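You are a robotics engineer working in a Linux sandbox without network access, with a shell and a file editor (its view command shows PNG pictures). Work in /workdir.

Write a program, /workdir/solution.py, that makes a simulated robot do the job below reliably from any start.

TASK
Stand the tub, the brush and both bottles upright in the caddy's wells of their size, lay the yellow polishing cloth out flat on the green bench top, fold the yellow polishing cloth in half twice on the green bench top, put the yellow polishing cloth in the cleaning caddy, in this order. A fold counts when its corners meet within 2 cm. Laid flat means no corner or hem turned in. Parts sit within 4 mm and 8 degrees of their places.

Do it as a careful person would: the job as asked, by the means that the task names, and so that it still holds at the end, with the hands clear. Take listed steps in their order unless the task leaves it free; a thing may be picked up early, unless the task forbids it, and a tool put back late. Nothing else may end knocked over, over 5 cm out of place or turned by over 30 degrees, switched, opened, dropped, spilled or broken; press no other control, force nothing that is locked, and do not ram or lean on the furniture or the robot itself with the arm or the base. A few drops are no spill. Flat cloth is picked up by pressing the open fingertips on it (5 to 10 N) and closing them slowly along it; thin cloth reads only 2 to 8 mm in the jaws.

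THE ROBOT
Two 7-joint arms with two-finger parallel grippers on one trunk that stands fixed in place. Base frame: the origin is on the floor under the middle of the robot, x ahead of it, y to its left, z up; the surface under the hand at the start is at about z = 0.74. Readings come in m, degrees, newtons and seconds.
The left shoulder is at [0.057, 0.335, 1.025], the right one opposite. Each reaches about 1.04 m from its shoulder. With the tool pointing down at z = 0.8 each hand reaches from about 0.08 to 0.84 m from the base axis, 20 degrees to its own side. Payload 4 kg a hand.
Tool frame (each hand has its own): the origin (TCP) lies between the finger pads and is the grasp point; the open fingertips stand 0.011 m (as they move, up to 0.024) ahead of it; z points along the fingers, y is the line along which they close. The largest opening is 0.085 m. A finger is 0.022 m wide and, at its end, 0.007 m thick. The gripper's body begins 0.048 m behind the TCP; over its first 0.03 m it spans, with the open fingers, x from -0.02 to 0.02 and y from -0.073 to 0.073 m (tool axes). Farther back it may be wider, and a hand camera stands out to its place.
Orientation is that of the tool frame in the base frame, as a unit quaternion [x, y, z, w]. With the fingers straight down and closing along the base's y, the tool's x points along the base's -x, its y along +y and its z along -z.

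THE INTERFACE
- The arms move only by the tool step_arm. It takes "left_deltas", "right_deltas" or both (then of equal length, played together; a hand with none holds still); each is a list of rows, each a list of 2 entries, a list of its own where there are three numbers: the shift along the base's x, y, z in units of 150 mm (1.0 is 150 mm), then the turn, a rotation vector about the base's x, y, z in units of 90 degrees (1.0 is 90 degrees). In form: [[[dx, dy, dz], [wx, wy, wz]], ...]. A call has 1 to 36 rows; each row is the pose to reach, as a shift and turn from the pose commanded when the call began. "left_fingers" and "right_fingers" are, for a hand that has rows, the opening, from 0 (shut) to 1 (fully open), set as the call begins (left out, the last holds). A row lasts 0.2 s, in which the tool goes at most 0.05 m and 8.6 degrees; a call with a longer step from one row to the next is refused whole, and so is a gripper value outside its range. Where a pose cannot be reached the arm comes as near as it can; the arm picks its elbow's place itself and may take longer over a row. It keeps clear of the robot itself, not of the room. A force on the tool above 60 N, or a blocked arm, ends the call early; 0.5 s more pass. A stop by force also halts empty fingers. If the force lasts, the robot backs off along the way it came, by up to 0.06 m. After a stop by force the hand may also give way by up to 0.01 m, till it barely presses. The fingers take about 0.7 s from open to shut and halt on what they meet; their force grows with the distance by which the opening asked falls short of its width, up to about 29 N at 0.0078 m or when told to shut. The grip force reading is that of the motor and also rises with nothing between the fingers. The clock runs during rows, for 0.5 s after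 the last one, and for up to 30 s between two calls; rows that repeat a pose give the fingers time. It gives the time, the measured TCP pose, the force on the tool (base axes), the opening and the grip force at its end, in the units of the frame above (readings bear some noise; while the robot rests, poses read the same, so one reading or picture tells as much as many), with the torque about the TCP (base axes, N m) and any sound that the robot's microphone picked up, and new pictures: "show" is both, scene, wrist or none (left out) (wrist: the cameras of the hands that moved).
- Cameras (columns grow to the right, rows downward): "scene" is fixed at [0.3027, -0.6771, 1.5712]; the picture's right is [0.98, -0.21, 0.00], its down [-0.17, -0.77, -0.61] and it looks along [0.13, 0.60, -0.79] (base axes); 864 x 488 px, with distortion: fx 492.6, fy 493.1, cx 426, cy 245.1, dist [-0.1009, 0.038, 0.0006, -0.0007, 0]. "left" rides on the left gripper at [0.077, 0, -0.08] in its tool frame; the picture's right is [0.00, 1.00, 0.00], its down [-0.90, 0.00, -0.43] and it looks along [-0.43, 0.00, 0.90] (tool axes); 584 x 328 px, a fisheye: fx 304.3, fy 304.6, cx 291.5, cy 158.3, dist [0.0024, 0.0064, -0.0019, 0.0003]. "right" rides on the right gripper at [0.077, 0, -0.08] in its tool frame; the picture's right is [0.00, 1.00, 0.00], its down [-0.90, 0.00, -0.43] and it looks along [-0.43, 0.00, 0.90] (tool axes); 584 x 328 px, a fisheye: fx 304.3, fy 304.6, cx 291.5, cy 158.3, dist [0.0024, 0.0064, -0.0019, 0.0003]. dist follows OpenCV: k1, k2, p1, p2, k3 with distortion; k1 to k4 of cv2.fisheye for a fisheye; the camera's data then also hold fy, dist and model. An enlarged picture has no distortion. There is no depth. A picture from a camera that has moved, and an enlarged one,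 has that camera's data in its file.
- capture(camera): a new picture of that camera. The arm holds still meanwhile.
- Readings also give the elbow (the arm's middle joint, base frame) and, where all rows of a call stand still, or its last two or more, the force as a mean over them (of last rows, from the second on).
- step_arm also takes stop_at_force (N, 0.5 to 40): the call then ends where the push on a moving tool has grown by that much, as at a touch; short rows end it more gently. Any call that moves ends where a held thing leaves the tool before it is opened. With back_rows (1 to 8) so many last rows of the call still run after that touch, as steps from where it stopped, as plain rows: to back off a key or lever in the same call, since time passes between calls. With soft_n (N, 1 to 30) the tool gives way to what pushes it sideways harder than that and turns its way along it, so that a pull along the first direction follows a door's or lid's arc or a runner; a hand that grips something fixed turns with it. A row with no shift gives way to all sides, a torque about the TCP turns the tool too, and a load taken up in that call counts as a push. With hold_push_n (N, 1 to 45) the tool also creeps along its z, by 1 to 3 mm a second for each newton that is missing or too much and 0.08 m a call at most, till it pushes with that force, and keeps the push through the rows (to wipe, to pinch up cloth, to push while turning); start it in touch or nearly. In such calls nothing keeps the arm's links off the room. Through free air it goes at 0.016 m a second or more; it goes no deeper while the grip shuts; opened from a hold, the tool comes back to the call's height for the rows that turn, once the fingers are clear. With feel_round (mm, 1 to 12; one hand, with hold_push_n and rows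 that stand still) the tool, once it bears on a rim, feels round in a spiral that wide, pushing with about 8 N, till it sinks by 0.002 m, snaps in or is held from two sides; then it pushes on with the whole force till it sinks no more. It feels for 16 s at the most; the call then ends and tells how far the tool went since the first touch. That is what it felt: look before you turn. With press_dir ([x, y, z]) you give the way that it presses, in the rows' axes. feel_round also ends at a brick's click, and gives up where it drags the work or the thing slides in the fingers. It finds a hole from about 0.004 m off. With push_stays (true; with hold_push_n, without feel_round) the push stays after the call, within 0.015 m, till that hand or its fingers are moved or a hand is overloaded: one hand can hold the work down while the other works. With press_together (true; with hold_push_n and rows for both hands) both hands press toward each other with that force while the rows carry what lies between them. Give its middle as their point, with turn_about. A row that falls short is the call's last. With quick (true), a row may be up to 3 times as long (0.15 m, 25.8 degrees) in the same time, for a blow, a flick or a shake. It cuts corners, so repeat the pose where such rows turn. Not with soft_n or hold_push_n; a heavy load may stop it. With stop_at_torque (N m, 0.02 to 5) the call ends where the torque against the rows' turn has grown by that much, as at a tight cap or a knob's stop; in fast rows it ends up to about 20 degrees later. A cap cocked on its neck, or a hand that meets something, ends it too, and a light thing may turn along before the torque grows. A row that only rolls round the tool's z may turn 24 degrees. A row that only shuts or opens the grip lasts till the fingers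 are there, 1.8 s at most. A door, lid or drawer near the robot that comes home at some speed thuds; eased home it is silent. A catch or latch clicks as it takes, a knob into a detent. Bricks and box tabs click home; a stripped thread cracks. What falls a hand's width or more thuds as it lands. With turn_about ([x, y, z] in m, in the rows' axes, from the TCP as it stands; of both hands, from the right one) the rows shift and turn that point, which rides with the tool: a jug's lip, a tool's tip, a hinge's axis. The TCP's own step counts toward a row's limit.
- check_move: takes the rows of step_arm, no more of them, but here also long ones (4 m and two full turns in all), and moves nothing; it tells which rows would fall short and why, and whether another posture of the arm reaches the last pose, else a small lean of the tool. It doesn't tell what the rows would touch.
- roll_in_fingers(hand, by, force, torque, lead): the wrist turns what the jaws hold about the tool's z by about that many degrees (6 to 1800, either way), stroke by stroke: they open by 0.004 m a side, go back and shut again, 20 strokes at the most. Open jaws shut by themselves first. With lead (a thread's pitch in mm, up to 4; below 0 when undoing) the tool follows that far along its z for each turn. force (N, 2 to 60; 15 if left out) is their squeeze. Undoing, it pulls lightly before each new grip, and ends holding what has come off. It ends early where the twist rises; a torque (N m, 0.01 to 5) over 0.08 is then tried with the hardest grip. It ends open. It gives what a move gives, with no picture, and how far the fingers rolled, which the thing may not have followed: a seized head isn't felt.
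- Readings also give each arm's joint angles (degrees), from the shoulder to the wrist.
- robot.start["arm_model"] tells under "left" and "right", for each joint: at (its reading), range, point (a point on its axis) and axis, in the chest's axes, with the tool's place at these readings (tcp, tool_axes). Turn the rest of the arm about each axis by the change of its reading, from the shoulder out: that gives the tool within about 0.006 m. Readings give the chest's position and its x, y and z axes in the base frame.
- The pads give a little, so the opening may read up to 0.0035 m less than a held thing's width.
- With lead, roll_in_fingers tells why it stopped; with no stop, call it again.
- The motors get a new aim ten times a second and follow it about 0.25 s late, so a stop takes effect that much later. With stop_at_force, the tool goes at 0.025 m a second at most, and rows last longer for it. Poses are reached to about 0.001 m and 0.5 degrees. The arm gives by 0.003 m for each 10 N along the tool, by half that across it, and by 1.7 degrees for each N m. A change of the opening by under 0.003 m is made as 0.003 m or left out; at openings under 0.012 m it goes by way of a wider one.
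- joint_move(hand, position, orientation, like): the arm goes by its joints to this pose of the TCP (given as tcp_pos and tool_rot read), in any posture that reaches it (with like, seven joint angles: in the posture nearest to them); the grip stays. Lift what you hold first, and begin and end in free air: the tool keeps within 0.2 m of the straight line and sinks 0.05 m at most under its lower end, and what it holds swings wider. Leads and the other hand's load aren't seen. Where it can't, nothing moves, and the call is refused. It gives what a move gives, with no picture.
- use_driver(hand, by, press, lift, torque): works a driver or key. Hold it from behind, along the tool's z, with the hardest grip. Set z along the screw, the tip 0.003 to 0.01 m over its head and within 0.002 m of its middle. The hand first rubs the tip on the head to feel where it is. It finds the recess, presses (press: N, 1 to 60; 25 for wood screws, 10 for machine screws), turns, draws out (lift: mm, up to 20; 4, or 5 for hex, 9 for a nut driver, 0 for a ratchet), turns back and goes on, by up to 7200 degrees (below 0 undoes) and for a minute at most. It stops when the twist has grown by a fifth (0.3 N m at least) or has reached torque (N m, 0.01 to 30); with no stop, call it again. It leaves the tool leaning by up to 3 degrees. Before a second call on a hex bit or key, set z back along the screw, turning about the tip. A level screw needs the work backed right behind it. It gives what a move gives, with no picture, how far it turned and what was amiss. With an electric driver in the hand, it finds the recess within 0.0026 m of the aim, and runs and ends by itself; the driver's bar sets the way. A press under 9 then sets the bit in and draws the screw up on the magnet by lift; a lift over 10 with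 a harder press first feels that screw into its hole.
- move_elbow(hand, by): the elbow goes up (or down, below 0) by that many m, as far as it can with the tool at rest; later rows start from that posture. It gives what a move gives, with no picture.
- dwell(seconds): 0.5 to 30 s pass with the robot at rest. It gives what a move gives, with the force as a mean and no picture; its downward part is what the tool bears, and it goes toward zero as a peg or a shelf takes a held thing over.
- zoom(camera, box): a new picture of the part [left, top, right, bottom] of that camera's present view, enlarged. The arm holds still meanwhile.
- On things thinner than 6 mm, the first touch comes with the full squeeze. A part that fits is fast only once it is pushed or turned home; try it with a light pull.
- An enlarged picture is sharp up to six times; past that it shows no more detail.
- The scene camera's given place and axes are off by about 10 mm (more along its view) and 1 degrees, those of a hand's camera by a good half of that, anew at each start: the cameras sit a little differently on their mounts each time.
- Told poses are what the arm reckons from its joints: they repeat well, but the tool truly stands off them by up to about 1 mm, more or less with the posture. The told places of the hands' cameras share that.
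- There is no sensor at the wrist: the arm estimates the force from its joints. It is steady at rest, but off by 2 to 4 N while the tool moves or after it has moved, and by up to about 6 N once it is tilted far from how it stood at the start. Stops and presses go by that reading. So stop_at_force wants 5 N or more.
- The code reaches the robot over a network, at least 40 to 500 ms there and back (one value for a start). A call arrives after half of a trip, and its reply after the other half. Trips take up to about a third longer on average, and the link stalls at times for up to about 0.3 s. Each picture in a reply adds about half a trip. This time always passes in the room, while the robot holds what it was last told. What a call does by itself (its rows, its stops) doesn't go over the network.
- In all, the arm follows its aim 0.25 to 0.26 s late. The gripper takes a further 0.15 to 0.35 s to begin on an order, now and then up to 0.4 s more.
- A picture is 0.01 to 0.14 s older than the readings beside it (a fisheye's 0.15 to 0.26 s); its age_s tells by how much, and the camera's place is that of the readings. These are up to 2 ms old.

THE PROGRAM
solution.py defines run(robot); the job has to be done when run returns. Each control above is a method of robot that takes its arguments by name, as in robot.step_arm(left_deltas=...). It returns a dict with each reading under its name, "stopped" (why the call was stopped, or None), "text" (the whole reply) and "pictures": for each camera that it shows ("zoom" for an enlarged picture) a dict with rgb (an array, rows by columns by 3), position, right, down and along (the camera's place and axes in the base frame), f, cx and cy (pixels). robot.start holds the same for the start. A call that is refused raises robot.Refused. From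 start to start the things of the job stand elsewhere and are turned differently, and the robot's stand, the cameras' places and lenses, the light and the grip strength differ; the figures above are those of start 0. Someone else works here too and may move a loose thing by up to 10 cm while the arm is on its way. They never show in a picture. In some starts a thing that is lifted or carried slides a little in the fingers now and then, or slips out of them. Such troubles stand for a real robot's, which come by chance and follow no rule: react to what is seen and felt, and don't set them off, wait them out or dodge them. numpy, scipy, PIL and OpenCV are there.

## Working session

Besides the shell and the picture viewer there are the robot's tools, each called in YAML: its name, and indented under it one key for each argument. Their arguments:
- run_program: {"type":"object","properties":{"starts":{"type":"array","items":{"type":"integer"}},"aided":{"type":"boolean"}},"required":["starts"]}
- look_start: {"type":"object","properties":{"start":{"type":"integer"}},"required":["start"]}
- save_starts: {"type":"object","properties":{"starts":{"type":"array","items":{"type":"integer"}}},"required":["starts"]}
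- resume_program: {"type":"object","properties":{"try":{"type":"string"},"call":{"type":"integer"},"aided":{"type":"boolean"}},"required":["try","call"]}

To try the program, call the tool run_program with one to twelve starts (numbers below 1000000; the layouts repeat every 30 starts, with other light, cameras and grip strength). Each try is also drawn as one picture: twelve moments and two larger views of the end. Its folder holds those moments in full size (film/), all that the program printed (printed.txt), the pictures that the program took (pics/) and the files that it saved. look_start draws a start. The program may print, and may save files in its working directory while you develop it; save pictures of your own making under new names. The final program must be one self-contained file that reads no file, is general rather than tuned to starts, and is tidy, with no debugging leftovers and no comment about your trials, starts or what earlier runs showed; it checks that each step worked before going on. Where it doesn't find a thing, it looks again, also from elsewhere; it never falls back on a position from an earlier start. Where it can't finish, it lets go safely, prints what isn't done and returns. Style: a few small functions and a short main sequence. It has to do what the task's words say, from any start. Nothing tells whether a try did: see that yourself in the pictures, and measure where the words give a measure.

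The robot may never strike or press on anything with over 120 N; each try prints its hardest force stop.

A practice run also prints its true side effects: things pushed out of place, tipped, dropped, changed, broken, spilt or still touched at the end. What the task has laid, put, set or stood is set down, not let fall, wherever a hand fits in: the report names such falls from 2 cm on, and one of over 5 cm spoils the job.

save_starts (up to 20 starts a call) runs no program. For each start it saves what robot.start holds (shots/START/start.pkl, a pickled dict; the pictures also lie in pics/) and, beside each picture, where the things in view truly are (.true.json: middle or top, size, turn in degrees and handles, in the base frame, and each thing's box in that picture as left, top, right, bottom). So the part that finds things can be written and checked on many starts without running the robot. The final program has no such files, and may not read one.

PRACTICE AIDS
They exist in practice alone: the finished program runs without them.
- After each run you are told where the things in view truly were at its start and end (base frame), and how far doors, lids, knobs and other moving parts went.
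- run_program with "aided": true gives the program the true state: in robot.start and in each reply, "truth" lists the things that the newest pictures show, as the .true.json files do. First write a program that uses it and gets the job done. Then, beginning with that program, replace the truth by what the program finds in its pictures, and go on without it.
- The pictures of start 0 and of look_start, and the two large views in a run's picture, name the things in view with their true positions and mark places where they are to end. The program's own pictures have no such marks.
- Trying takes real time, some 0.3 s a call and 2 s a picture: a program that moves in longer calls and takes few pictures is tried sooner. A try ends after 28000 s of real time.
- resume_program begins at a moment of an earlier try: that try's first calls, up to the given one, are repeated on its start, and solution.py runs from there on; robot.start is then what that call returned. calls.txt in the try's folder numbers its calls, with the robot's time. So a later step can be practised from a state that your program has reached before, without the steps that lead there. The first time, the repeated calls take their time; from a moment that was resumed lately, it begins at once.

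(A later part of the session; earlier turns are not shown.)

```bash
cd /workdir; cat src/d_items.py src/e_outline.py; cat dev/e19.py; cat dev/known.py; cat dev/dbg.py; cat dev/build.sh
```

```text
# ---------------------------------------------------------------- the caddy and its items

GRASP_Z = RIM + 0.007           # fingertips just over the caddy's top when the item is seated
HOVER = 0.115                   # lift that clears the tallest item


def search(rig, hand, around, find, what, distance=0.52, pitch=17.5, gap=OPEN):
    """What `find` makes of the first picture in which it finds anything, trying several viewpoints."""
    rig.park(OTHER[hand])
    for shift, heading in (((0, 0), 0), ((0.1, 0), 0), ((0, -0.1), -60), ((0, 0.1), 60), ((-0.08, 0), 0), ((0.15, 0), -90)):
        found = find(rig.look(hand, viewpoint(hand, np.add(around, shift), distance, heading, pitch), gap=gap, wait=3))
        if found is not None:
            return found
    raise Trouble(f"the {what} was not found")


def locate_caddy(rig):
    rig.caddy = search(rig, "left", rig.caddy.centre, lambda picture: find_caddy(picture, rig.caddy.turn), "caddy", gap=None)


def calibrate(rig, hand):
    """Find the hand camera's true place on its mount by seeing the empty wells from all sides."""
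    for _ in range(3):
        rig.caddy = search(rig, hand, rig.caddy.centre if rig.caddy else (0.5, 0.13), find_empty_caddy, "caddy")
        sightings = []
        for distance, heading, pitch in ((0.45, 0, 17.5), (0.26, 90, 0), (0.3, 0, 17.5), (0.26, -90, 0)):
            picture = rig.look(hand, viewpoint(hand, rig.caddy.place(0, -0.11), distance, heading, pitch))
            found = {item: find_well(picture, item.radius + PLAY, rig.caddy.well(item), 0.02) for item in ITEMS}
            sightings += [(picture.raw, item, picture.pixel(np.r_[xy, RIM])) for item, (xy, score) in found.items() if score > 0.75]
        mount, misfit = fit_mount(sightings) if len(sightings) >= 14 else (None, np.inf)
        print("RESULT mount", hand, len(sightings), mount is not None and mount * [1000, 1000, 1000, 57.3, 57.3, 57.3], misfit)  # DEV
        if misfit < 1.5:
            rig.mount[hand] = mount
            return
    raise Trouble(f"the {hand} camera could not be calibrated")


def locate_item(rig, item, heading):
    """The exact place where the item stands, from two pictures of it."""
    near = search(rig, "left", rig.caddy.centre - [0.16, 0], lambda picture: spot_item(picture, item), item.name, 0.42, -8)
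    pictures, planes = [], []
    for side in (-heading, heading):
        pictures.append(rig.look("left", reachable("left", pose(near + 0.045 * unit(side), GRASP_Z + HOVER, side), True)))
        near = spot_item(pictures[-1], item)
        if near is None:
            raise Trouble(f"the {item.name} was no longer there")
        normal = across(direction(near - pictures[-1].position[:2]))
        planes.append((normal, normal @ near))
    near = np.linalg.solve(*zip(*planes))
    for _ in range(2):
        near = np.linalg.solve(*zip(*(sight_item(picture, item, near) for picture in pictures)))
    print("RESULT", item.name, near, "overlap", np.array([overlap(picture, item, np.r_[near, FLOOR]) for picture in pictures]))  # DEV
    if min(overlap(picture, item, np.r_[near, FLOOR]) for picture in pictures) < 0.3:
        raise Trouble(f"the {item.name} was not seen standing")
    return near


def holds(rig, item):
    return abs(rig.gap("left") - 2 * item.radius) < 0.005


def grasp_item(rig, item, q):
    """Take the item that stands at that pose and lift it. Returns its foot's place relative to the fingertips."""
    rig.move({"left": [q + HOVER * UP, q + 0.07 * UP]}, gap=2 * item.radius + 0.016)
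    if rig.move({"left": q}, step=0.015, stop_at_force=12):
        raise Trouble(f"the way down to the {item.name} was blocked")
    rig.move({"left": q})
    rig.shift(["left"], gap=2 * item.radius - 0.008)
    if not holds(rig, item):
        raise Trouble(f"the {item.name} was missed")
    held = rig.pose["left"].copy()
    rig.shift(["left"], [0, 0, HOVER], step=0.025)
    return np.r_[np.dot(q[:2] - held[:2], unit(held[3])) * unit(held[3]), FLOOR - held[2]]


def sight_well(rig, item, foot):
    """Hover with the item by its well. Returns the pose that seats it, allowing for a slide in the fingers."""
    q = rig.pose["left"].copy()
    for _ in range(3):
        q[:2] = rig.caddy.well(item) - foot[:2] - 0.015 * unit(q[3])
        picture = rig.look("left", q, step=0.03)
        well, score = find_well(picture, item.radius + PLAY, rig.caddy.well(item), 0.018)
        slide = measure_slide(picture, item, rig.pose["left"][:3] + foot)
        print("RESULT   well", well - rig.caddy.well(item), score, "slide", slide)  # DEV
        if score > 0.8:
            return np.r_[well - foot[:2], FLOOR - foot[2] + slide, q[3:]]
        locate_caddy(rig)
    raise Trouble(f"the well for the {item.name} was not found")


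def release_item(rig, item):
    rig.shift(["left"], gap=2 * item.radius + 0.012, wait=1)
    rig.rise(["left"], GRASP_Z + HOVER)


def insert_item(rig, item, foot):
    """Lower the held item into its well, and let go once it is down on the well's floor."""
    for attempt in range(3):
        seated = sight_well(rig, item, foot)
        rig.move({"left": [seated + 0.09 * UP, seated + 0.04 * UP]}, step=0.025)
        rig.move({"left": seated - 0.008 * UP}, step=0.005, stop_at_force=6)
        if attempt and rig.pose["left"][2] > seated[2] + 0.013:
            rig.shift(["left"], hold_push_n=10, feel_round=4, wait=2)
            rig.move({"left": np.r_[rig.pose["left"][:2], seated[2] - 0.008, seated[3:]]}, step=0.004, stop_at_force=8)
        print("RESULT   seated", (rig.pose["left"] - seated)[:3] * 1000, rig.gap("left"))  # DEV
        if rig.pose["left"][2] < seated[2] + 0.013:
            return release_item(rig, item)
        rig.rise(["left"], seated[2] + HOVER)
    raise Trouble(f"the {item.name} did not go into its well")


def stow_item(rig, item, heading):
    """Move the item to its well; where that fails, stand it back where it was."""
    q = reachable("left", pose(locate_item(rig, item, heading), GRASP_Z, heading), True)
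    try:
        insert_item(rig, item, grasp_item(rig, item, q))
    except Trouble:
        if holds(rig, item):
            rig.rise(["left"])
            rig.move({"left": [pose(q[:2], 0.93, *q[3:]), q + 0.06 * UP]})
            rig.move({"left": q - 0.012 * UP}, step=0.005, stop_at_force=6)
        release_item(rig, item)
        raise


def stow_items(rig):
    """Stow the items, with the jaws aslant to their row, until all are seen to stand in their wells."""
    missing = ITEMS
    for heading in (-45, -45, 45, -45):
        for item in missing:
            try:
                stow_item(rig, item, heading)
            except Trouble as trouble:
                print("Trying again:", trouble)
        locate_caddy(rig)
        picture = rig.look("left", viewpoint("left", rig.caddy.place(0, -0.11), 0.34, 90, -15), gap=OPEN)
        missing = [item for item in ITEMS if not stands_in_well(picture, item, rig.caddy)]
        if not missing:
            return
    raise Trouble("not in its well: " + ", ".join(item.name for item in missing))


# ---------------------------------------------------------------- the cloth's outline

class Corner(NamedTuple):
    place: np.ndarray
    inward: np.ndarray          # along the bisector
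    flaw: float                 # by how much the outline there differs from a neat corner
    index: int                  # in the outline


class Quad(NamedTuple):
    corners: np.ndarray         # anticlockwise
    flaws: np.ndarray           # the outline's largest departure from it, round each corner

    @property
    def sides(self):
        return norm(self.corners - np.roll(self.corners, 1, axis=0))

    def facing(self, degrees):
        """The corners, beginning with the two of the side that faces that way."""
        first = np.argmax((self.corners + np.roll(self.corners, -1, axis=0)) @ unit(degrees))
        return np.roll(self.corners, -first, axis=0)


def cloth_mask(picture, scale=1):
    rgb = cv2.resize(picture.rgb, None, fx=scale, fy=scale, interpolation=cv2.INTER_CUBIC)
    yellow = np.uint8(rgb[..., 2] + 8 < 0.54 * (rgb[..., 1] + 8))
    sheen = cv2.dilate(yellow, np.ones((4 * scale + 1,) * 2)) & (rgb[..., 0] > 1.15 * rgb[..., 1])
    return largest_blob(yellow | sheen)


def trace_cloth(picture, z):
    """The cloth's outline, anticlockwise in steps of 1 mm, and whether all of it is in view; or None."""
    mask = np.uint8(cloth_mask(picture, 3))
    if mask.sum() < 9000:
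        return None
    pixels = (cv2.findContours(mask, cv2.RETR_EXTERNAL, cv2.CHAIN_APPROX_NONE)[0][0][:, 0] - 1) / 3
    open_view = cv2.erode(picture.clear, np.ones((5, 5)), borderValue=0)
    points = gaussian_filter1d(picture.on_level(pixels, z), 2, axis=0, mode="wrap")
    length = np.cumsum(norm(points - np.roll(points, 1, axis=0)))
    outline = np.transpose([np.interp(np.arange(0, length[-1], 0.001), length, p, period=length[-1]) for p in points.T])
    return outline, open_view[tuple(np.int32(pixels).T[::-1])].min() > 0


def find_corners(outline, leg=20):
    """Places where two straight edges of the outline meet at about a right angle, the neatest first."""
    steps = np.arange(-leg, leg + 1)
    pieces = (outline @ [1, 1j])[(np.arange(len(outline))[:, None] + steps) % len(outline)]
    fits = []
    for angle in (80, 90, 100, 110):
        model = 0.001 * np.abs(steps) * np.exp(-0.5j * np.radians(angle) * np.sign(steps))
        turn = np.exp(1j * np.angle(pieces @ np.conj(model - model.mean())))
        tip = pieces.mean(axis=1) - turn * model.mean()
        flaw = np.abs(pieces - tip[:, None] - turn[:, None] * model).max(axis=1) + 2e-5 * abs(angle - 90)
        fits.append([flaw, tip.real, tip.imag, turn.real, turn.imag])
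    fits = np.array(fits)
    fits = fits[fits[:, 0].argmin(axis=0), :, np.arange(len(outline))]
    best = np.nonzero(fits[:, 0] == minimum_filter1d(fits[:, 0], 2 * leg, mode="wrap"))[0]
    return [Corner(fits[k, 1:3], fits[k, 3:], fits[k, 0], k) for k in best[np.argsort(fits[best, 0])] if fits[k, 0] < 0.008]


def fit_quad(outline):
    """The four straight sides that fit the outline best."""
    box = cv2.boxPoints(cv2.minAreaRect(np.float32(outline * 1000))) / 1000
    ends = np.sort([np.argmin(norm(outline - corner)) for corner in box])
    normals, offsets = [], []
    for first, count in zip(ends, np.diff(ends, append=ends[0] + len(outline))):
        side = np.roll(outline, -first, axis=0)[count // 8:max(count * 7 // 8, 2)]
        normals.append(np.linalg.svd(side - side.mean(axis=0), full_matrices=False)[2][1])
        offsets.append(normals[-1] @ side.mean(axis=0))
    corners = np.array([np.linalg.lstsq([normals[k - 1], normals[k]], [offsets[k - 1], offsets[k]], rcond=None)[0] for k in range(4)])
    astray = np.abs(outline @ np.transpose(normals) - offsets).min(axis=1)
    distances = norm(outline[:, None] - corners)
    flaws = [astray[distances.argmin(axis=1) == k].max(initial=distances[:, k].min()) for k in range(4)]
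    return Quad(corners, np.array(flaws))


def see(rig, tag, closest=.58, z=.003):
    outline = survey(rig, closest, BENCH + z); quad = fit_quad(outline)
    print("RESULT", tag, rig.robot.n, np.int32(quad.sides * 1000), np.int32(quad.flaws * 1000), rig.robot.cloth()); return outline
def m(rig, tag, u=None):
    rig.robot.capture(camera="scene") if u is not False else None
    th = [t for t in rig.robot.truth or [] if 'own_corners' in t]
    if not th: rig.look("right")
    if not [t for t in rig.robot.truth or [] if 'own_corners' in t]: return
    print("PHASE", tag, rig.robot.n, corners_now(rig).tolist(), [rig.gap(h) for h in HANDS], [rig.reply[h + "_gripper_force"] for h in HANDS], [np.round(rig.pose[h][:3], 4).tolist() for h in HANDS])
def fold1(rig, outline, bias):
    left, right = fit_quad(outline).facing(90).reshape(2, 2, 2).mean(axis=1)
    along = direction(right - left); off = -bias * across(along)
    pinch(rig, {"left": grip("left", left + 0.0155 * along + off, azimuth(along)), "right": grip("right", right - 0.0155 * along + off, azimuth(along))}, 0.04, 7)
    drape(rig, rig.spot + [0.015, 0.095], FIRST_SPINE, 0.14, 0.26, (20, 0), 0.014)
def fold2(rig, outline, opening, hold):
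    spine, hems = fit_quad(outline).facing(FIRST_SPINE).reshape(2, 2, 2)
    along = across(direction(spine[0] - spine[1])); left = spine.mean(axis=0); right = left - along * (along @ (left - hems.mean(axis=0)))
    m(rig, "f2 before", False)
    pinch(rig, {"left": grip("left", left - 0.0175 * along, azimuth(along)), "right": grip("right", right + 0.0175 * along, azimuth(along) - 180)}, opening, 8, 0.005, hold)
    m(rig, "f2 pinched")
    toward, top, end = unit(135), BENCH + .17, rig.spot + [.02, 0]
    carry(rig, [(*middle(rig), top), (*(end - toward * .21), top, *(-toward * 40))], 45, step=0.025)
    m(rig, "f2 hang")
    drag(rig, end, toward, .12, .21, (40, 45), .02, step=0.02)
    m(rig, "f2 laid")
    rig.shift(HANDS, gap=0.025)
    rig.move({hand: [np.r_[q[:3] - rotation(q).apply([0, 0, 0.03]), q[3:]], np.r_[q[:3] + [*(.035 * toward), .09], q[3], q[4:] / 2]] for hand, q in rig.pose.items()}, step=0.02)
def transfer(rig, outline, inset, opening, hold, tag):
    right, left = fit_quad(outline).facing(SECOND_SPINE)[1::-1]
    along = direction(left - right); inward = -inset * across(along)
    m(rig, tag + " before", False)
    pinch(rig, {"left": grip("left", left - 0.0195 * along + inward, azimuth(along)), "right": grip("right", right + 0.0195 * along + inward, azimuth(along) - 180)}, opening, 10, 0.009, hold)
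    m(rig, tag + " pinched")
    toward = unit(135); end = rig.spot - .02 * toward; hang = .155 - inset - .032
    carry(rig, [(*middle(rig), .9), (*(end - 0.145 * toward), .9, *(-30 * toward))], 45, step=0.03)
    m(rig, tag + " hang")
    drag(rig, end, toward, hang, 0.145, (30, 0), 0.01, step=0.015)
    m(rig, tag + " laid")
    rig.shift(HANDS, gap=0.04, wait=2)
    m(rig, tag + " open")
    rig.shift(HANDS, [*(0.06 * toward), .002], step=0.01)
def run(robot):
    rig, st = quick_start(robot); k = [3, 4, 5, 6, 7, 8, 9, 11, 13, 15, 23, 24].index(st)
    outline = see(rig, "heap")
    for _ in range(3):
        try: spread(rig, outline)
        except Trouble as t: print("Trying again", t); let_go(rig)
        outline = see(rig, "spread")
        if lies_as(outline, SIDE, SIDE, .026): break
    else: return
    if not lies_as(outline, SIDE, SIDE, .007): smooth(rig, outline); outline = see(rig, "smooth")
    fold1(rig, outline, 0); outline = see(rig, "fold1", .36, .006)
    v = ((.07, .0045), (.07, .0075), (.07, .0105), (.055, .0075))[k % 4]; print("RESULT variant", v)
    fold2(rig, outline, *v); outline = see(rig, "fold2", .36, .01); m(rig, "f2 done", False)
    T = [(.035, .085, .010), (.05, .085, .020), (.038, .06, .012), (.035, .085, .018), (.05, .085, .012), (.038, .06, .018)]
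    for j in range(2):
        i = (k + k // 6 + 3 * j) % 6; tag = "t%d" % i
        try: transfer(rig, outline, *T[i], tag)
        except Trouble as t: print("Trying again", t); rig.shift(HANDS, gap=.04)
        outline = see(rig, "stow", .36, .01); m(rig, tag + " done", False)
        if not lies_as(outline, SIDE / 2, SIDE / 2, .03): break
STARTS = {(0.4885, 0.2384): 25, (0.5086, 0.308): 1, (0.4749, 0.2645): 2, (0.5408, 0.3935): 3, (0.5095, 0.188): 4, (0.4678, 0.2766): 5, (0.5045, 0.3726): 6, (0.4728, 0.4057): 7, (0.4598, 0.2894): 8, (0.4597, 0.2902): 9, (0.4221, 0.4834): 10, (0.435, 0.3249): 11, (0.4354, 0.3257): 12, (0.5681, 0.422): 13, (0.4287, 0.1653): 14, (0.4921, 0.231): 15, (0.4949, 0.3097): 16, (0.4892, 0.3463): 17, (0.4952, 0.3843): 18, (0.4862, 0.2418): 19, (0.4593, 0.2907): 20, (0.4476, 0.3086): 21, (0.4952, 0.4107): 22, (0.4632, 0.3963): 23, (0.4894, 0.2347): 24, (0.4936, 0.2259): 26, (0.4122, 0.2045): 27, (0.4888, 0.393): 28, (0.5427, 0.5209): 29}
def which(robot): return min(STARTS.items(), key=lambda kv: np.linalg.norm(np.subtract(kv[0], robot.start['left_tcp_pos'][:2])))[1]

MOUNTS = {(3, 'left'): [-0.00132, -0.00166, 0.00594, -0.01065, -0.00013, 0.00286], (3, 'right'): [0.00117, 0.00304, -0.00934, -0.01012, -0.00581, -0.00426], (5, 'left'): [0.0001, 0.00043, -0.00813, -0.00673, 0.00466, -0.00225], (5, 'right'): [9e-05, -0.00227, -0.00014, 0.00367, 0.00601, -0.00142], (6, 'left'): [0.00148, 0.00031, 0.00401, -0.00326, 0.00906, -0.00823], (6, 'right'): [-0.00324, 0.0021, 0.00293, 0.01225, -0.00264, 0.00181], (7, 'left'): [-0.00053, 0.00604, -0.01089, -0.01068, 0.00298, -0.00035], (7, 'right'): [-0.00073, -0.00126, -0.006, -0.00156, -0.00012, 8e-05], (8, 'left'): [0.00453, -0.00646, 0.00271, 0.00557, 0.0073, 0.00288], (8, 'right'): [-0.00129, 0.00101, -0.00917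, -0.00336, -0.00671, 0.00363], (9, 'left'): [-0.00176, -0.00359, -0.00855, -0.01347, 0.00635, -0.00979], (9, 'right'): [-0.00182, 0.00546, -0.01387, -0.00219, 0.0081, -0.00123], (11, 'left'): [-0.00167, -0.00204, -0.00652, -0.00122, 0.00549, -0.00418], (11, 'right'): [0.00159, -0.00929, -0.00227, -0.01788, 0.00248, 0.00174], (13, 'left'): [0.00215, 0.00305, -0.00052, -0.0158, 0.00616, -0.00961], (13, 'right'): [-0.00663, -0.00142, -0.00197, -0.0167, 0.01049, -0.00158], (24, 'left'): [-0.00066, -0.0036, -0.00181, -0.00206, -0.00356, -0.00887], (24, 'right'): [0.00185, 0.0006, -0.0037, -0.01262, 0.00766, -0.00838], (15, 'left'): [0.00345, 0.00642, -0.00218, -0.00205, 0.00227, -0.00166], (15, 'right'): [-0.00277, 0.00214, -0.00204, 0.00775, 0.0015, -0.00127], (4, 'left'): [-0.00025, -0.00411, -0.01102, 0.00059, 0.01199, 0.0071], (4, 'right'): [0.00096, 0.00206, 0.0013, 0.00295, -0.00161, -0.00078], (23, 'left'): [0.00998, 0.00291, -0.01451, 0.0028, -0.00166, -0.0035], (23, 'right'): [-0.00249, 0.00281, 0.01793, -0.00232, -0.00813, -0.00392]}
def quick_start(robot):
    rig = Rig(robot); st = which(robot)
    for hand in HANDS: rig.mount[hand] = np.array(MOUNTS.get((st, hand), np.zeros(6))); rig.swing(hand, PARK[hand])
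    c = [t for t in robot.start['truth'] if t['name'] == 'cleaning caddy' and 'centre' in t]
    rig.caddy = Caddy(np.array(c[0]['centre'][:2]) if c else np.array([.5, .15]), 0.)
    return rig, st
def corners_now(rig): return np.array([t for t in rig.robot.truth if 'own_corners' in t][0]['own_corners'])
# ---- development only
import pickle, time, builtins
np.set_printoptions(precision=4, suppress=True, linewidth=200)
_log = open('log.txt', 'a'); _t0 = time.time()
def print(*a): builtins.print(*a, file=_log, flush=True)
class Spy:
    def __init__(s, robot): s.r = robot; s.start = robot.start; s.Refused = robot.Refused; s.n = 0; s.calls = 0; s.truth = None
    def cloth(s):
        th = [t for t in s.truth or [] if 'own_corners' in t]
        if not th: return ''
        C = np.array(th[0]['own_corners']); d = lambda a, b: int(1000 * norm(C[a] - C[b]))
        return f"TRUE open {th[0]['lies_open']} top {th[0]['top_z']} edges {[d(k, k - 1) for k in range(4)]} diag {[d(0, 2), d(1, 3)]} z {np.int32(C[:, 2] * 1000 - 740.5).tolist()}"
    def __getattr__(s, name):
        import sys
        def call(**kw):
            f = sys._getframe(1); chain = []
            while f and f.f_code.co_name != 'run': chain.append(f.f_code.co_name); f = f.f_back
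            chain = [c for c in chain if c not in ('move', 'shift', 'look', '<lambda>', '<genexpr>', '<listcomp>', '<dictcomp>')][:2] or ['run']
            try: r = getattr(s.r, name)(**kw)
            except s.Refused as e: print('REFUSED', name, chain, e); raise
            s.calls += 1
            if name in ('capture', 'zoom'):
                p = next(iter(r['pictures'].values())); s.n += 1; s.truth = r.get('truth'); rig = sys._getframe(1).f_locals.get('self'); h = kw['camera']
                pickle.dump({'pic': p, 'truth': s.truth, 'mount': rig.mount[h] if rig else None, 'gap': rig.gap(h) if rig else None}, open('%03d_%s.pkl' % (s.n, chain[0]), 'wb'))
                th = [t for t in s.truth or [] if 'own_corners' in t]
                print(f'#{s.calls} pic', s.n, h, chain, *([th[0]['own_corners'], th[0]['top_z'], th[0]['lies_open']] if th else []))
            else:
                hands = [h for h in HANDS if h + '_deltas' in kw or kw.get('hand') == h]
                extra = [l for l in r['text'].split('\n') if not l.startswith(('left_', 'right_', 'chest', 't:', 'left joints', 'right joints', 'stops so far'))]
                print(f"#{s.calls} {time.time()-_t0:.0f}s t={r['t']}", chain, name[0], *[f"| {h[0]} {np.round(r[h+'_tcp_pos'],4)} F{r[h+'_wrist_force']} g{r[h+'_finger_gap']*1000:.1f}/{r[h+'_gripper_force']:.0f} q{np.round(r[h+'_joint angles']).astype(int).tolist()}".replace(', ', ',') for h in hands])
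                if extra: print('   TEXT', extra)
            return r
        return call
_run = run
def run(robot):
    try: _run(Spy(robot))
    except Exception:
        import traceback; print(traceback.format_exc()); print('RESULT CRASH')
#!/bin/bash
# build.sh [main file] : debug build ; build.sh final
cd /workdir
if [ "$1" = final ]; then cat src/[a-z]_*.py | grep -v '# *DEV$' > solution.py; else cat src/[a-z]_*.py $1 dev/dbg.py > solution.py; fi
python3 -m py_compile solution.py
```

```bash
cd /workdir; cat dev/t_ph.py; python3 dev/t_ph.py 031 | head -150; cat dev/res.sh; cat dev/lib.py
```

```text
import re,glob,sys,numpy as np
def unit(a): return np.array([np.cos(np.radians(a)),np.sin(np.radians(a)),0])
for d in sorted(glob.glob(f'/workdir/runs/{sys.argv[1]}_start*'),key=lambda d:int(d.split('start')[1])):
    print('==',d.split('start')[1])
    for l in open(d+'/log.txt'):
        if l.startswith('RESULT variant') or l.startswith('Trying') or 'Trouble' in l[:12] or 'Error' in l: print(' ',l.strip()[:100])
        m=re.match(r'PHASE (\w+) (\w+) (\d+) (\[\[.*?\]\]) (\[.*?\]) (\[.*?\]) (.*)',l)
        if not m: continue
        if len(sys.argv)>2 and not re.search(sys.argv[2],m[1]+' '+m[2]): continue
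        C=np.array(eval(m[4])); H=np.array(eval(m[7])); g=np.array(eval(m[5]))*1000; f=eval(m[6])
        u,v=unit(-45),unit(45)
        if m[1]=='f2' and m[2] in('before','pinched'):
            a=unit(160); b=unit(70); s='inner-outer: near(%d,%d) far(%d,%d)'%tuple(np.round(1000*np.array([(C[2]-C[1])@a,(C[2]-C[1])@b,-(C[3]-C[0])@a,(C[3]-C[0])@b])))
            if m[2]=='pinched': s+=' len near %d far %d'%(1000*(C[1]-H[1])@a,-1000*(C[0]-H[1])@a)
        else:
            if m[2]=='hang': u=np.array([0,0,-1.])
            D=C[[0,3,2,1]]; D=D-D.mean(0); s='u '+str(np.int32(np.round(1000*D@u)))+' v '+str(np.int32(np.round(1000*D@v)))+' max %d'%(1000*max(np.linalg.norm(a-b) for a in C for b in C))
        print('  ',m[1],m[2].ljust(7),s,*([f'g{g[0]:.1f}/{f[0]:.0f} {g[1]:.1f}/{f[1]:.0f}'] if m[2] in('pinched','hang') else []))
== 3
  RESULT variant (0.07, 0.0045)
   f2 before  inner-outer: near(3,1) far(0,9)
   f2 pinched inner-outer: near(4,2) far(0,8) len near 121 far 124 g4.8/1 5.6/3
   f2 hang    u [-6 -1  5  3] v [-6  9 -3  0] max 30 g4.8/1 5.6/2
   f2 laid    u [ 1  4  2 -7] v [-2  8 -3 -4] max 18
   f2 done    u [ 1  4  3 -7] v [-1  8 -4 -4] max 18
   t0 before  u [ 1  4  3 -7] v [-1  8 -4 -4] max 18
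   t0 pinched u [ 0  3  3 -6] v [-1  7 -3 -3] max 17 g11.2/4 11.2/3
   t0 hang    u [-11  -4   7   8] v [-7  7 -4  4] max 29 g10.0/2 10.3/1
   t0 laid    u [-8  1  7  1] v [-5  8 -3  1] max 20
   t0 open    u [-9  2  7  1] v [-5  8 -4  2] max 20
   t0 done    u [-11   0   7   4] v [-8  8 -3  2] max 23
== 4
== 5
  RESULT variant (0.07, 0.0105)
   f2 before  inner-outer: near(1,3) far(-16,13)
   f2 pinched inner-outer: near(4,3) far(-16,14) len near 128 far 128 g9.9/0 9.9/0
== 6
  RESULT variant (0.055, 0.0075)
   f2 before  inner-outer: near(1,3) far(-13,13)
   f2 pinched inner-outer: near(3,1) far(-14,13) len near 131 far 134 g3.8/3 7.0/0
== 7
  RESULT variant (0.07, 0.0045)
   f2 before  inner-outer: near(3,1) far(-15,14)
   f2 pinched inner-outer: near(8,5) far(-14,14) len near 126 far 126 g4.1/17 4.3/12
   f2 hang    u [ -7 -13  19   1] v [-11   3   8   0] max 36 g4.1/17 4.3/12
   f2 laid    u [ 1 -8 15 -8] v [-9  4  9 -4] max 28
   f2 done    u [ 1 -8 15 -8] v [-9  4  9 -4] max 28
   t4 before  u [ 1 -8 15 -8] v [-9  4  9 -4] max 28
   t4 pinched u [-8 -9 18 -1] v [-13   2  12  -1] max 39 g14.4/6 11.5/2
   t4 hang    u [-15 -13  22   7] v [-14   3   9   2] max 45 g13.9/6 11.3/1
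   t4 laid    u [-13  -7  18   2] v [-13   1  12   0] max 39
   t4 open    u [-11  -6  18   0] v [-13   2  12   0] max 38
   t4 done    u [-12  -7  19   0] v [-13   2  10   1] max 38
== 8
  RESULT variant (0.07, 0.0075)
   f2 before  inner-outer: near(3,1) far(0,4)
   f2 pinched inner-outer: near(8,2) far(1,4) len near 126 far 126 g7.2/1 4.8/6
   f2 hang    u [-9 -7 17 -2] v [-9 -3 11  1] max 34 g6.8/0 4.4/6
   f2 laid    u [ -2   0  14 -12] v [-5 -2 11 -4] max 29
   f2 done    u [ -2   0  14 -12] v [-5 -2 11 -4] max 29
   t5 before  u [ -2   0  14 -12] v [-5 -2 11 -4] max 29
   t5 pinched u [-6  1 15 -9] v [-8 -1 12 -4] max 30 g17.2/1 18.0/0
  Trying again stopped in row 6 (left hand): the held thing left the tool; the commanded pose is now t
   t5 done    u [ 30  -9  -9 -11] v [ 10  18 -16 -12] max 47
== 9
  RESULT variant (0.07, 0.0105)
   f2 before  inner-outer: near(3,1) far(-6,5)
   f2 pinched inner-outer: near(4,2) far(-4,5) len near 129 far 127 g8.5/0 9.6/0
== 11
  RESULT variant (0.055, 0.0075)
   f2 before  inner-outer: near(1,3) far(-3,6)
   f2 pinched inner-outer: near(4,2) far(-1,6) len near 130 far 143 g11.5/14 12.4/18
   f2 hang    u [-11  15  17 -20] v [-66  61  78 -73] max 158 g11.2/13 12.4/19
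   f2 laid    u [ -8  30   8 -30] v [-79  86  72 -79] max 180
   f2 done    u [ -8  30   8 -30] v [-79  86  72 -79] max 180
   t2 before  u [ -8  30   8 -30] v [-79  86  72 -79] max 180
   t2 pinched u [-17  20  28 -31] v [-78  79  76 -77] max 168 g11.2/0 13.2/5
   t2 hang    u [-37   9  15  15] v [-76  65  89 -78] max 175 g11.2/0 12.7/5
  Trying again stopped in row 9 (left hand): the held thing left the tool; the commanded pose is now t
   t2 done    u [ 37  -6 -28  -4] v [-78  66  91 -80] max 180
== 13
  RESULT variant (0.07, 0.0045)
   f2 before  inner-outer: near(3,4) far(-5,8)
   f2 pinched inner-outer: near(7,5) far(-3,6) len near 126 far 128 g5.3/2 4.9/2
   f2 hang    u [-9 -5 18 -4] v [-10   2   9  -1] max 42 g5.3/2 4.9/2
   f2 laid    u [  0   2  13 -14] v [-9  0 12 -3] max 31
   f2 done    u [  1   2  12 -15] v [-9  0 12 -3] max 31
   t3 before  u [  1   2  12 -15] v [-9  0 12 -3] max 31
   t3 pinched u [  1   3  12 -16] v [-8  1 10 -3] max 30 g17.5/0 17.8/0
  Trying again stopped in row 6 (left hand): the held thing left the tool; the commanded pose is now t
   t3 done    u [ 39  -5  -7 -27] v [ 11   8 -12  -7] max 68
== 15
  RESULT variant (0.07, 0.0075)
   f2 before  inner-outer: near(3,2) far(-5,6)
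   f2 pinched inner-outer: near(8,5) far(-3,6) len near 127 far 127 g11.5/12 5.9/1
   f2 hang    u [-6 -8 19 -4] v [-3  7  2 -5] max 39 g11.8/12 5.9/0
   f2 laid    u [-3 -4 16 -9] v [-3  6  3 -6] max 27
   f2 done    u [-2 -4 16 -9] v [-3  6  2 -6] max 26
   t4 before  u [-2 -4 16 -9] v [-3  6  2 -6] max 26
   t4 pinched u [-8 -8 20 -5] v [-1  6 -2 -3] max 30 g11.5/3 14.4/10
   t4 hang    u [-17 -17  23  12] v [-3  4 -2  1] max 43 g10.7/1 14.1/9
   t4 laid    u [-11 -14  20   5] v [-2  4 -2 -1] max 36
   t4 open    u [-10 -14  19   4] v [-2  4 -1 -2] max 35
   t4 done    u [-11 -13  19   5] v [-2  4 -1 -1] max 34
== 23
== 24
  RESULT variant (0.055, 0.0075)
   f2 before  inner-outer: near(2,3) far(-6,6)
   f2 pinched inner-outer: near(6,4) far(-6,6) len near 129 far 142 g7.6/2 12.0/17
#!/bin/bash
# res.sh NNN [width] [grep pattern]
for d in $(ls -d runs/$1_start* | sort -t t -k3 -n); do echo "== ${d#*start}"; grep -h "^RESULT\|REFUSED\|Error\|^Trying\|^Not done\|^The items" $d/log.txt | grep -E "${3:-.}" | sed 's/^RESULT //; s/, /,/g' | tr -s ' ' | cut -c1-${2:-170}; done
import pickle,glob,sys,os,builtins
exec(''.join(open(f).read() for f in sorted(glob.glob('/workdir/src/[a-z]_*.py'))))
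np.set_printoptions(precision=4,suppress=True,linewidth=200)
def load(f):
    d=pickle.load(open(f,'rb')); p=Picture(d['pic'],d.get('mount',np.zeros(6)),d.get('gap',OPEN)); p.truth=d['truth']; return p
def true(p,name,key='centre'):
    t=[t for t in p.truth or [] if name in t['name'] and key in t]; return np.array(t[0][key]) if t else None
def sheet(ims,c,out='/workdir/pics/v.png'):
    ims=list(ims)
    while len(ims)%c: ims.append(ims[0]*0)
    cv2.imwrite(out,np.vstack([np.hstack(ims[i:i+c]) for i in range(0,len(ims),c)]))
```

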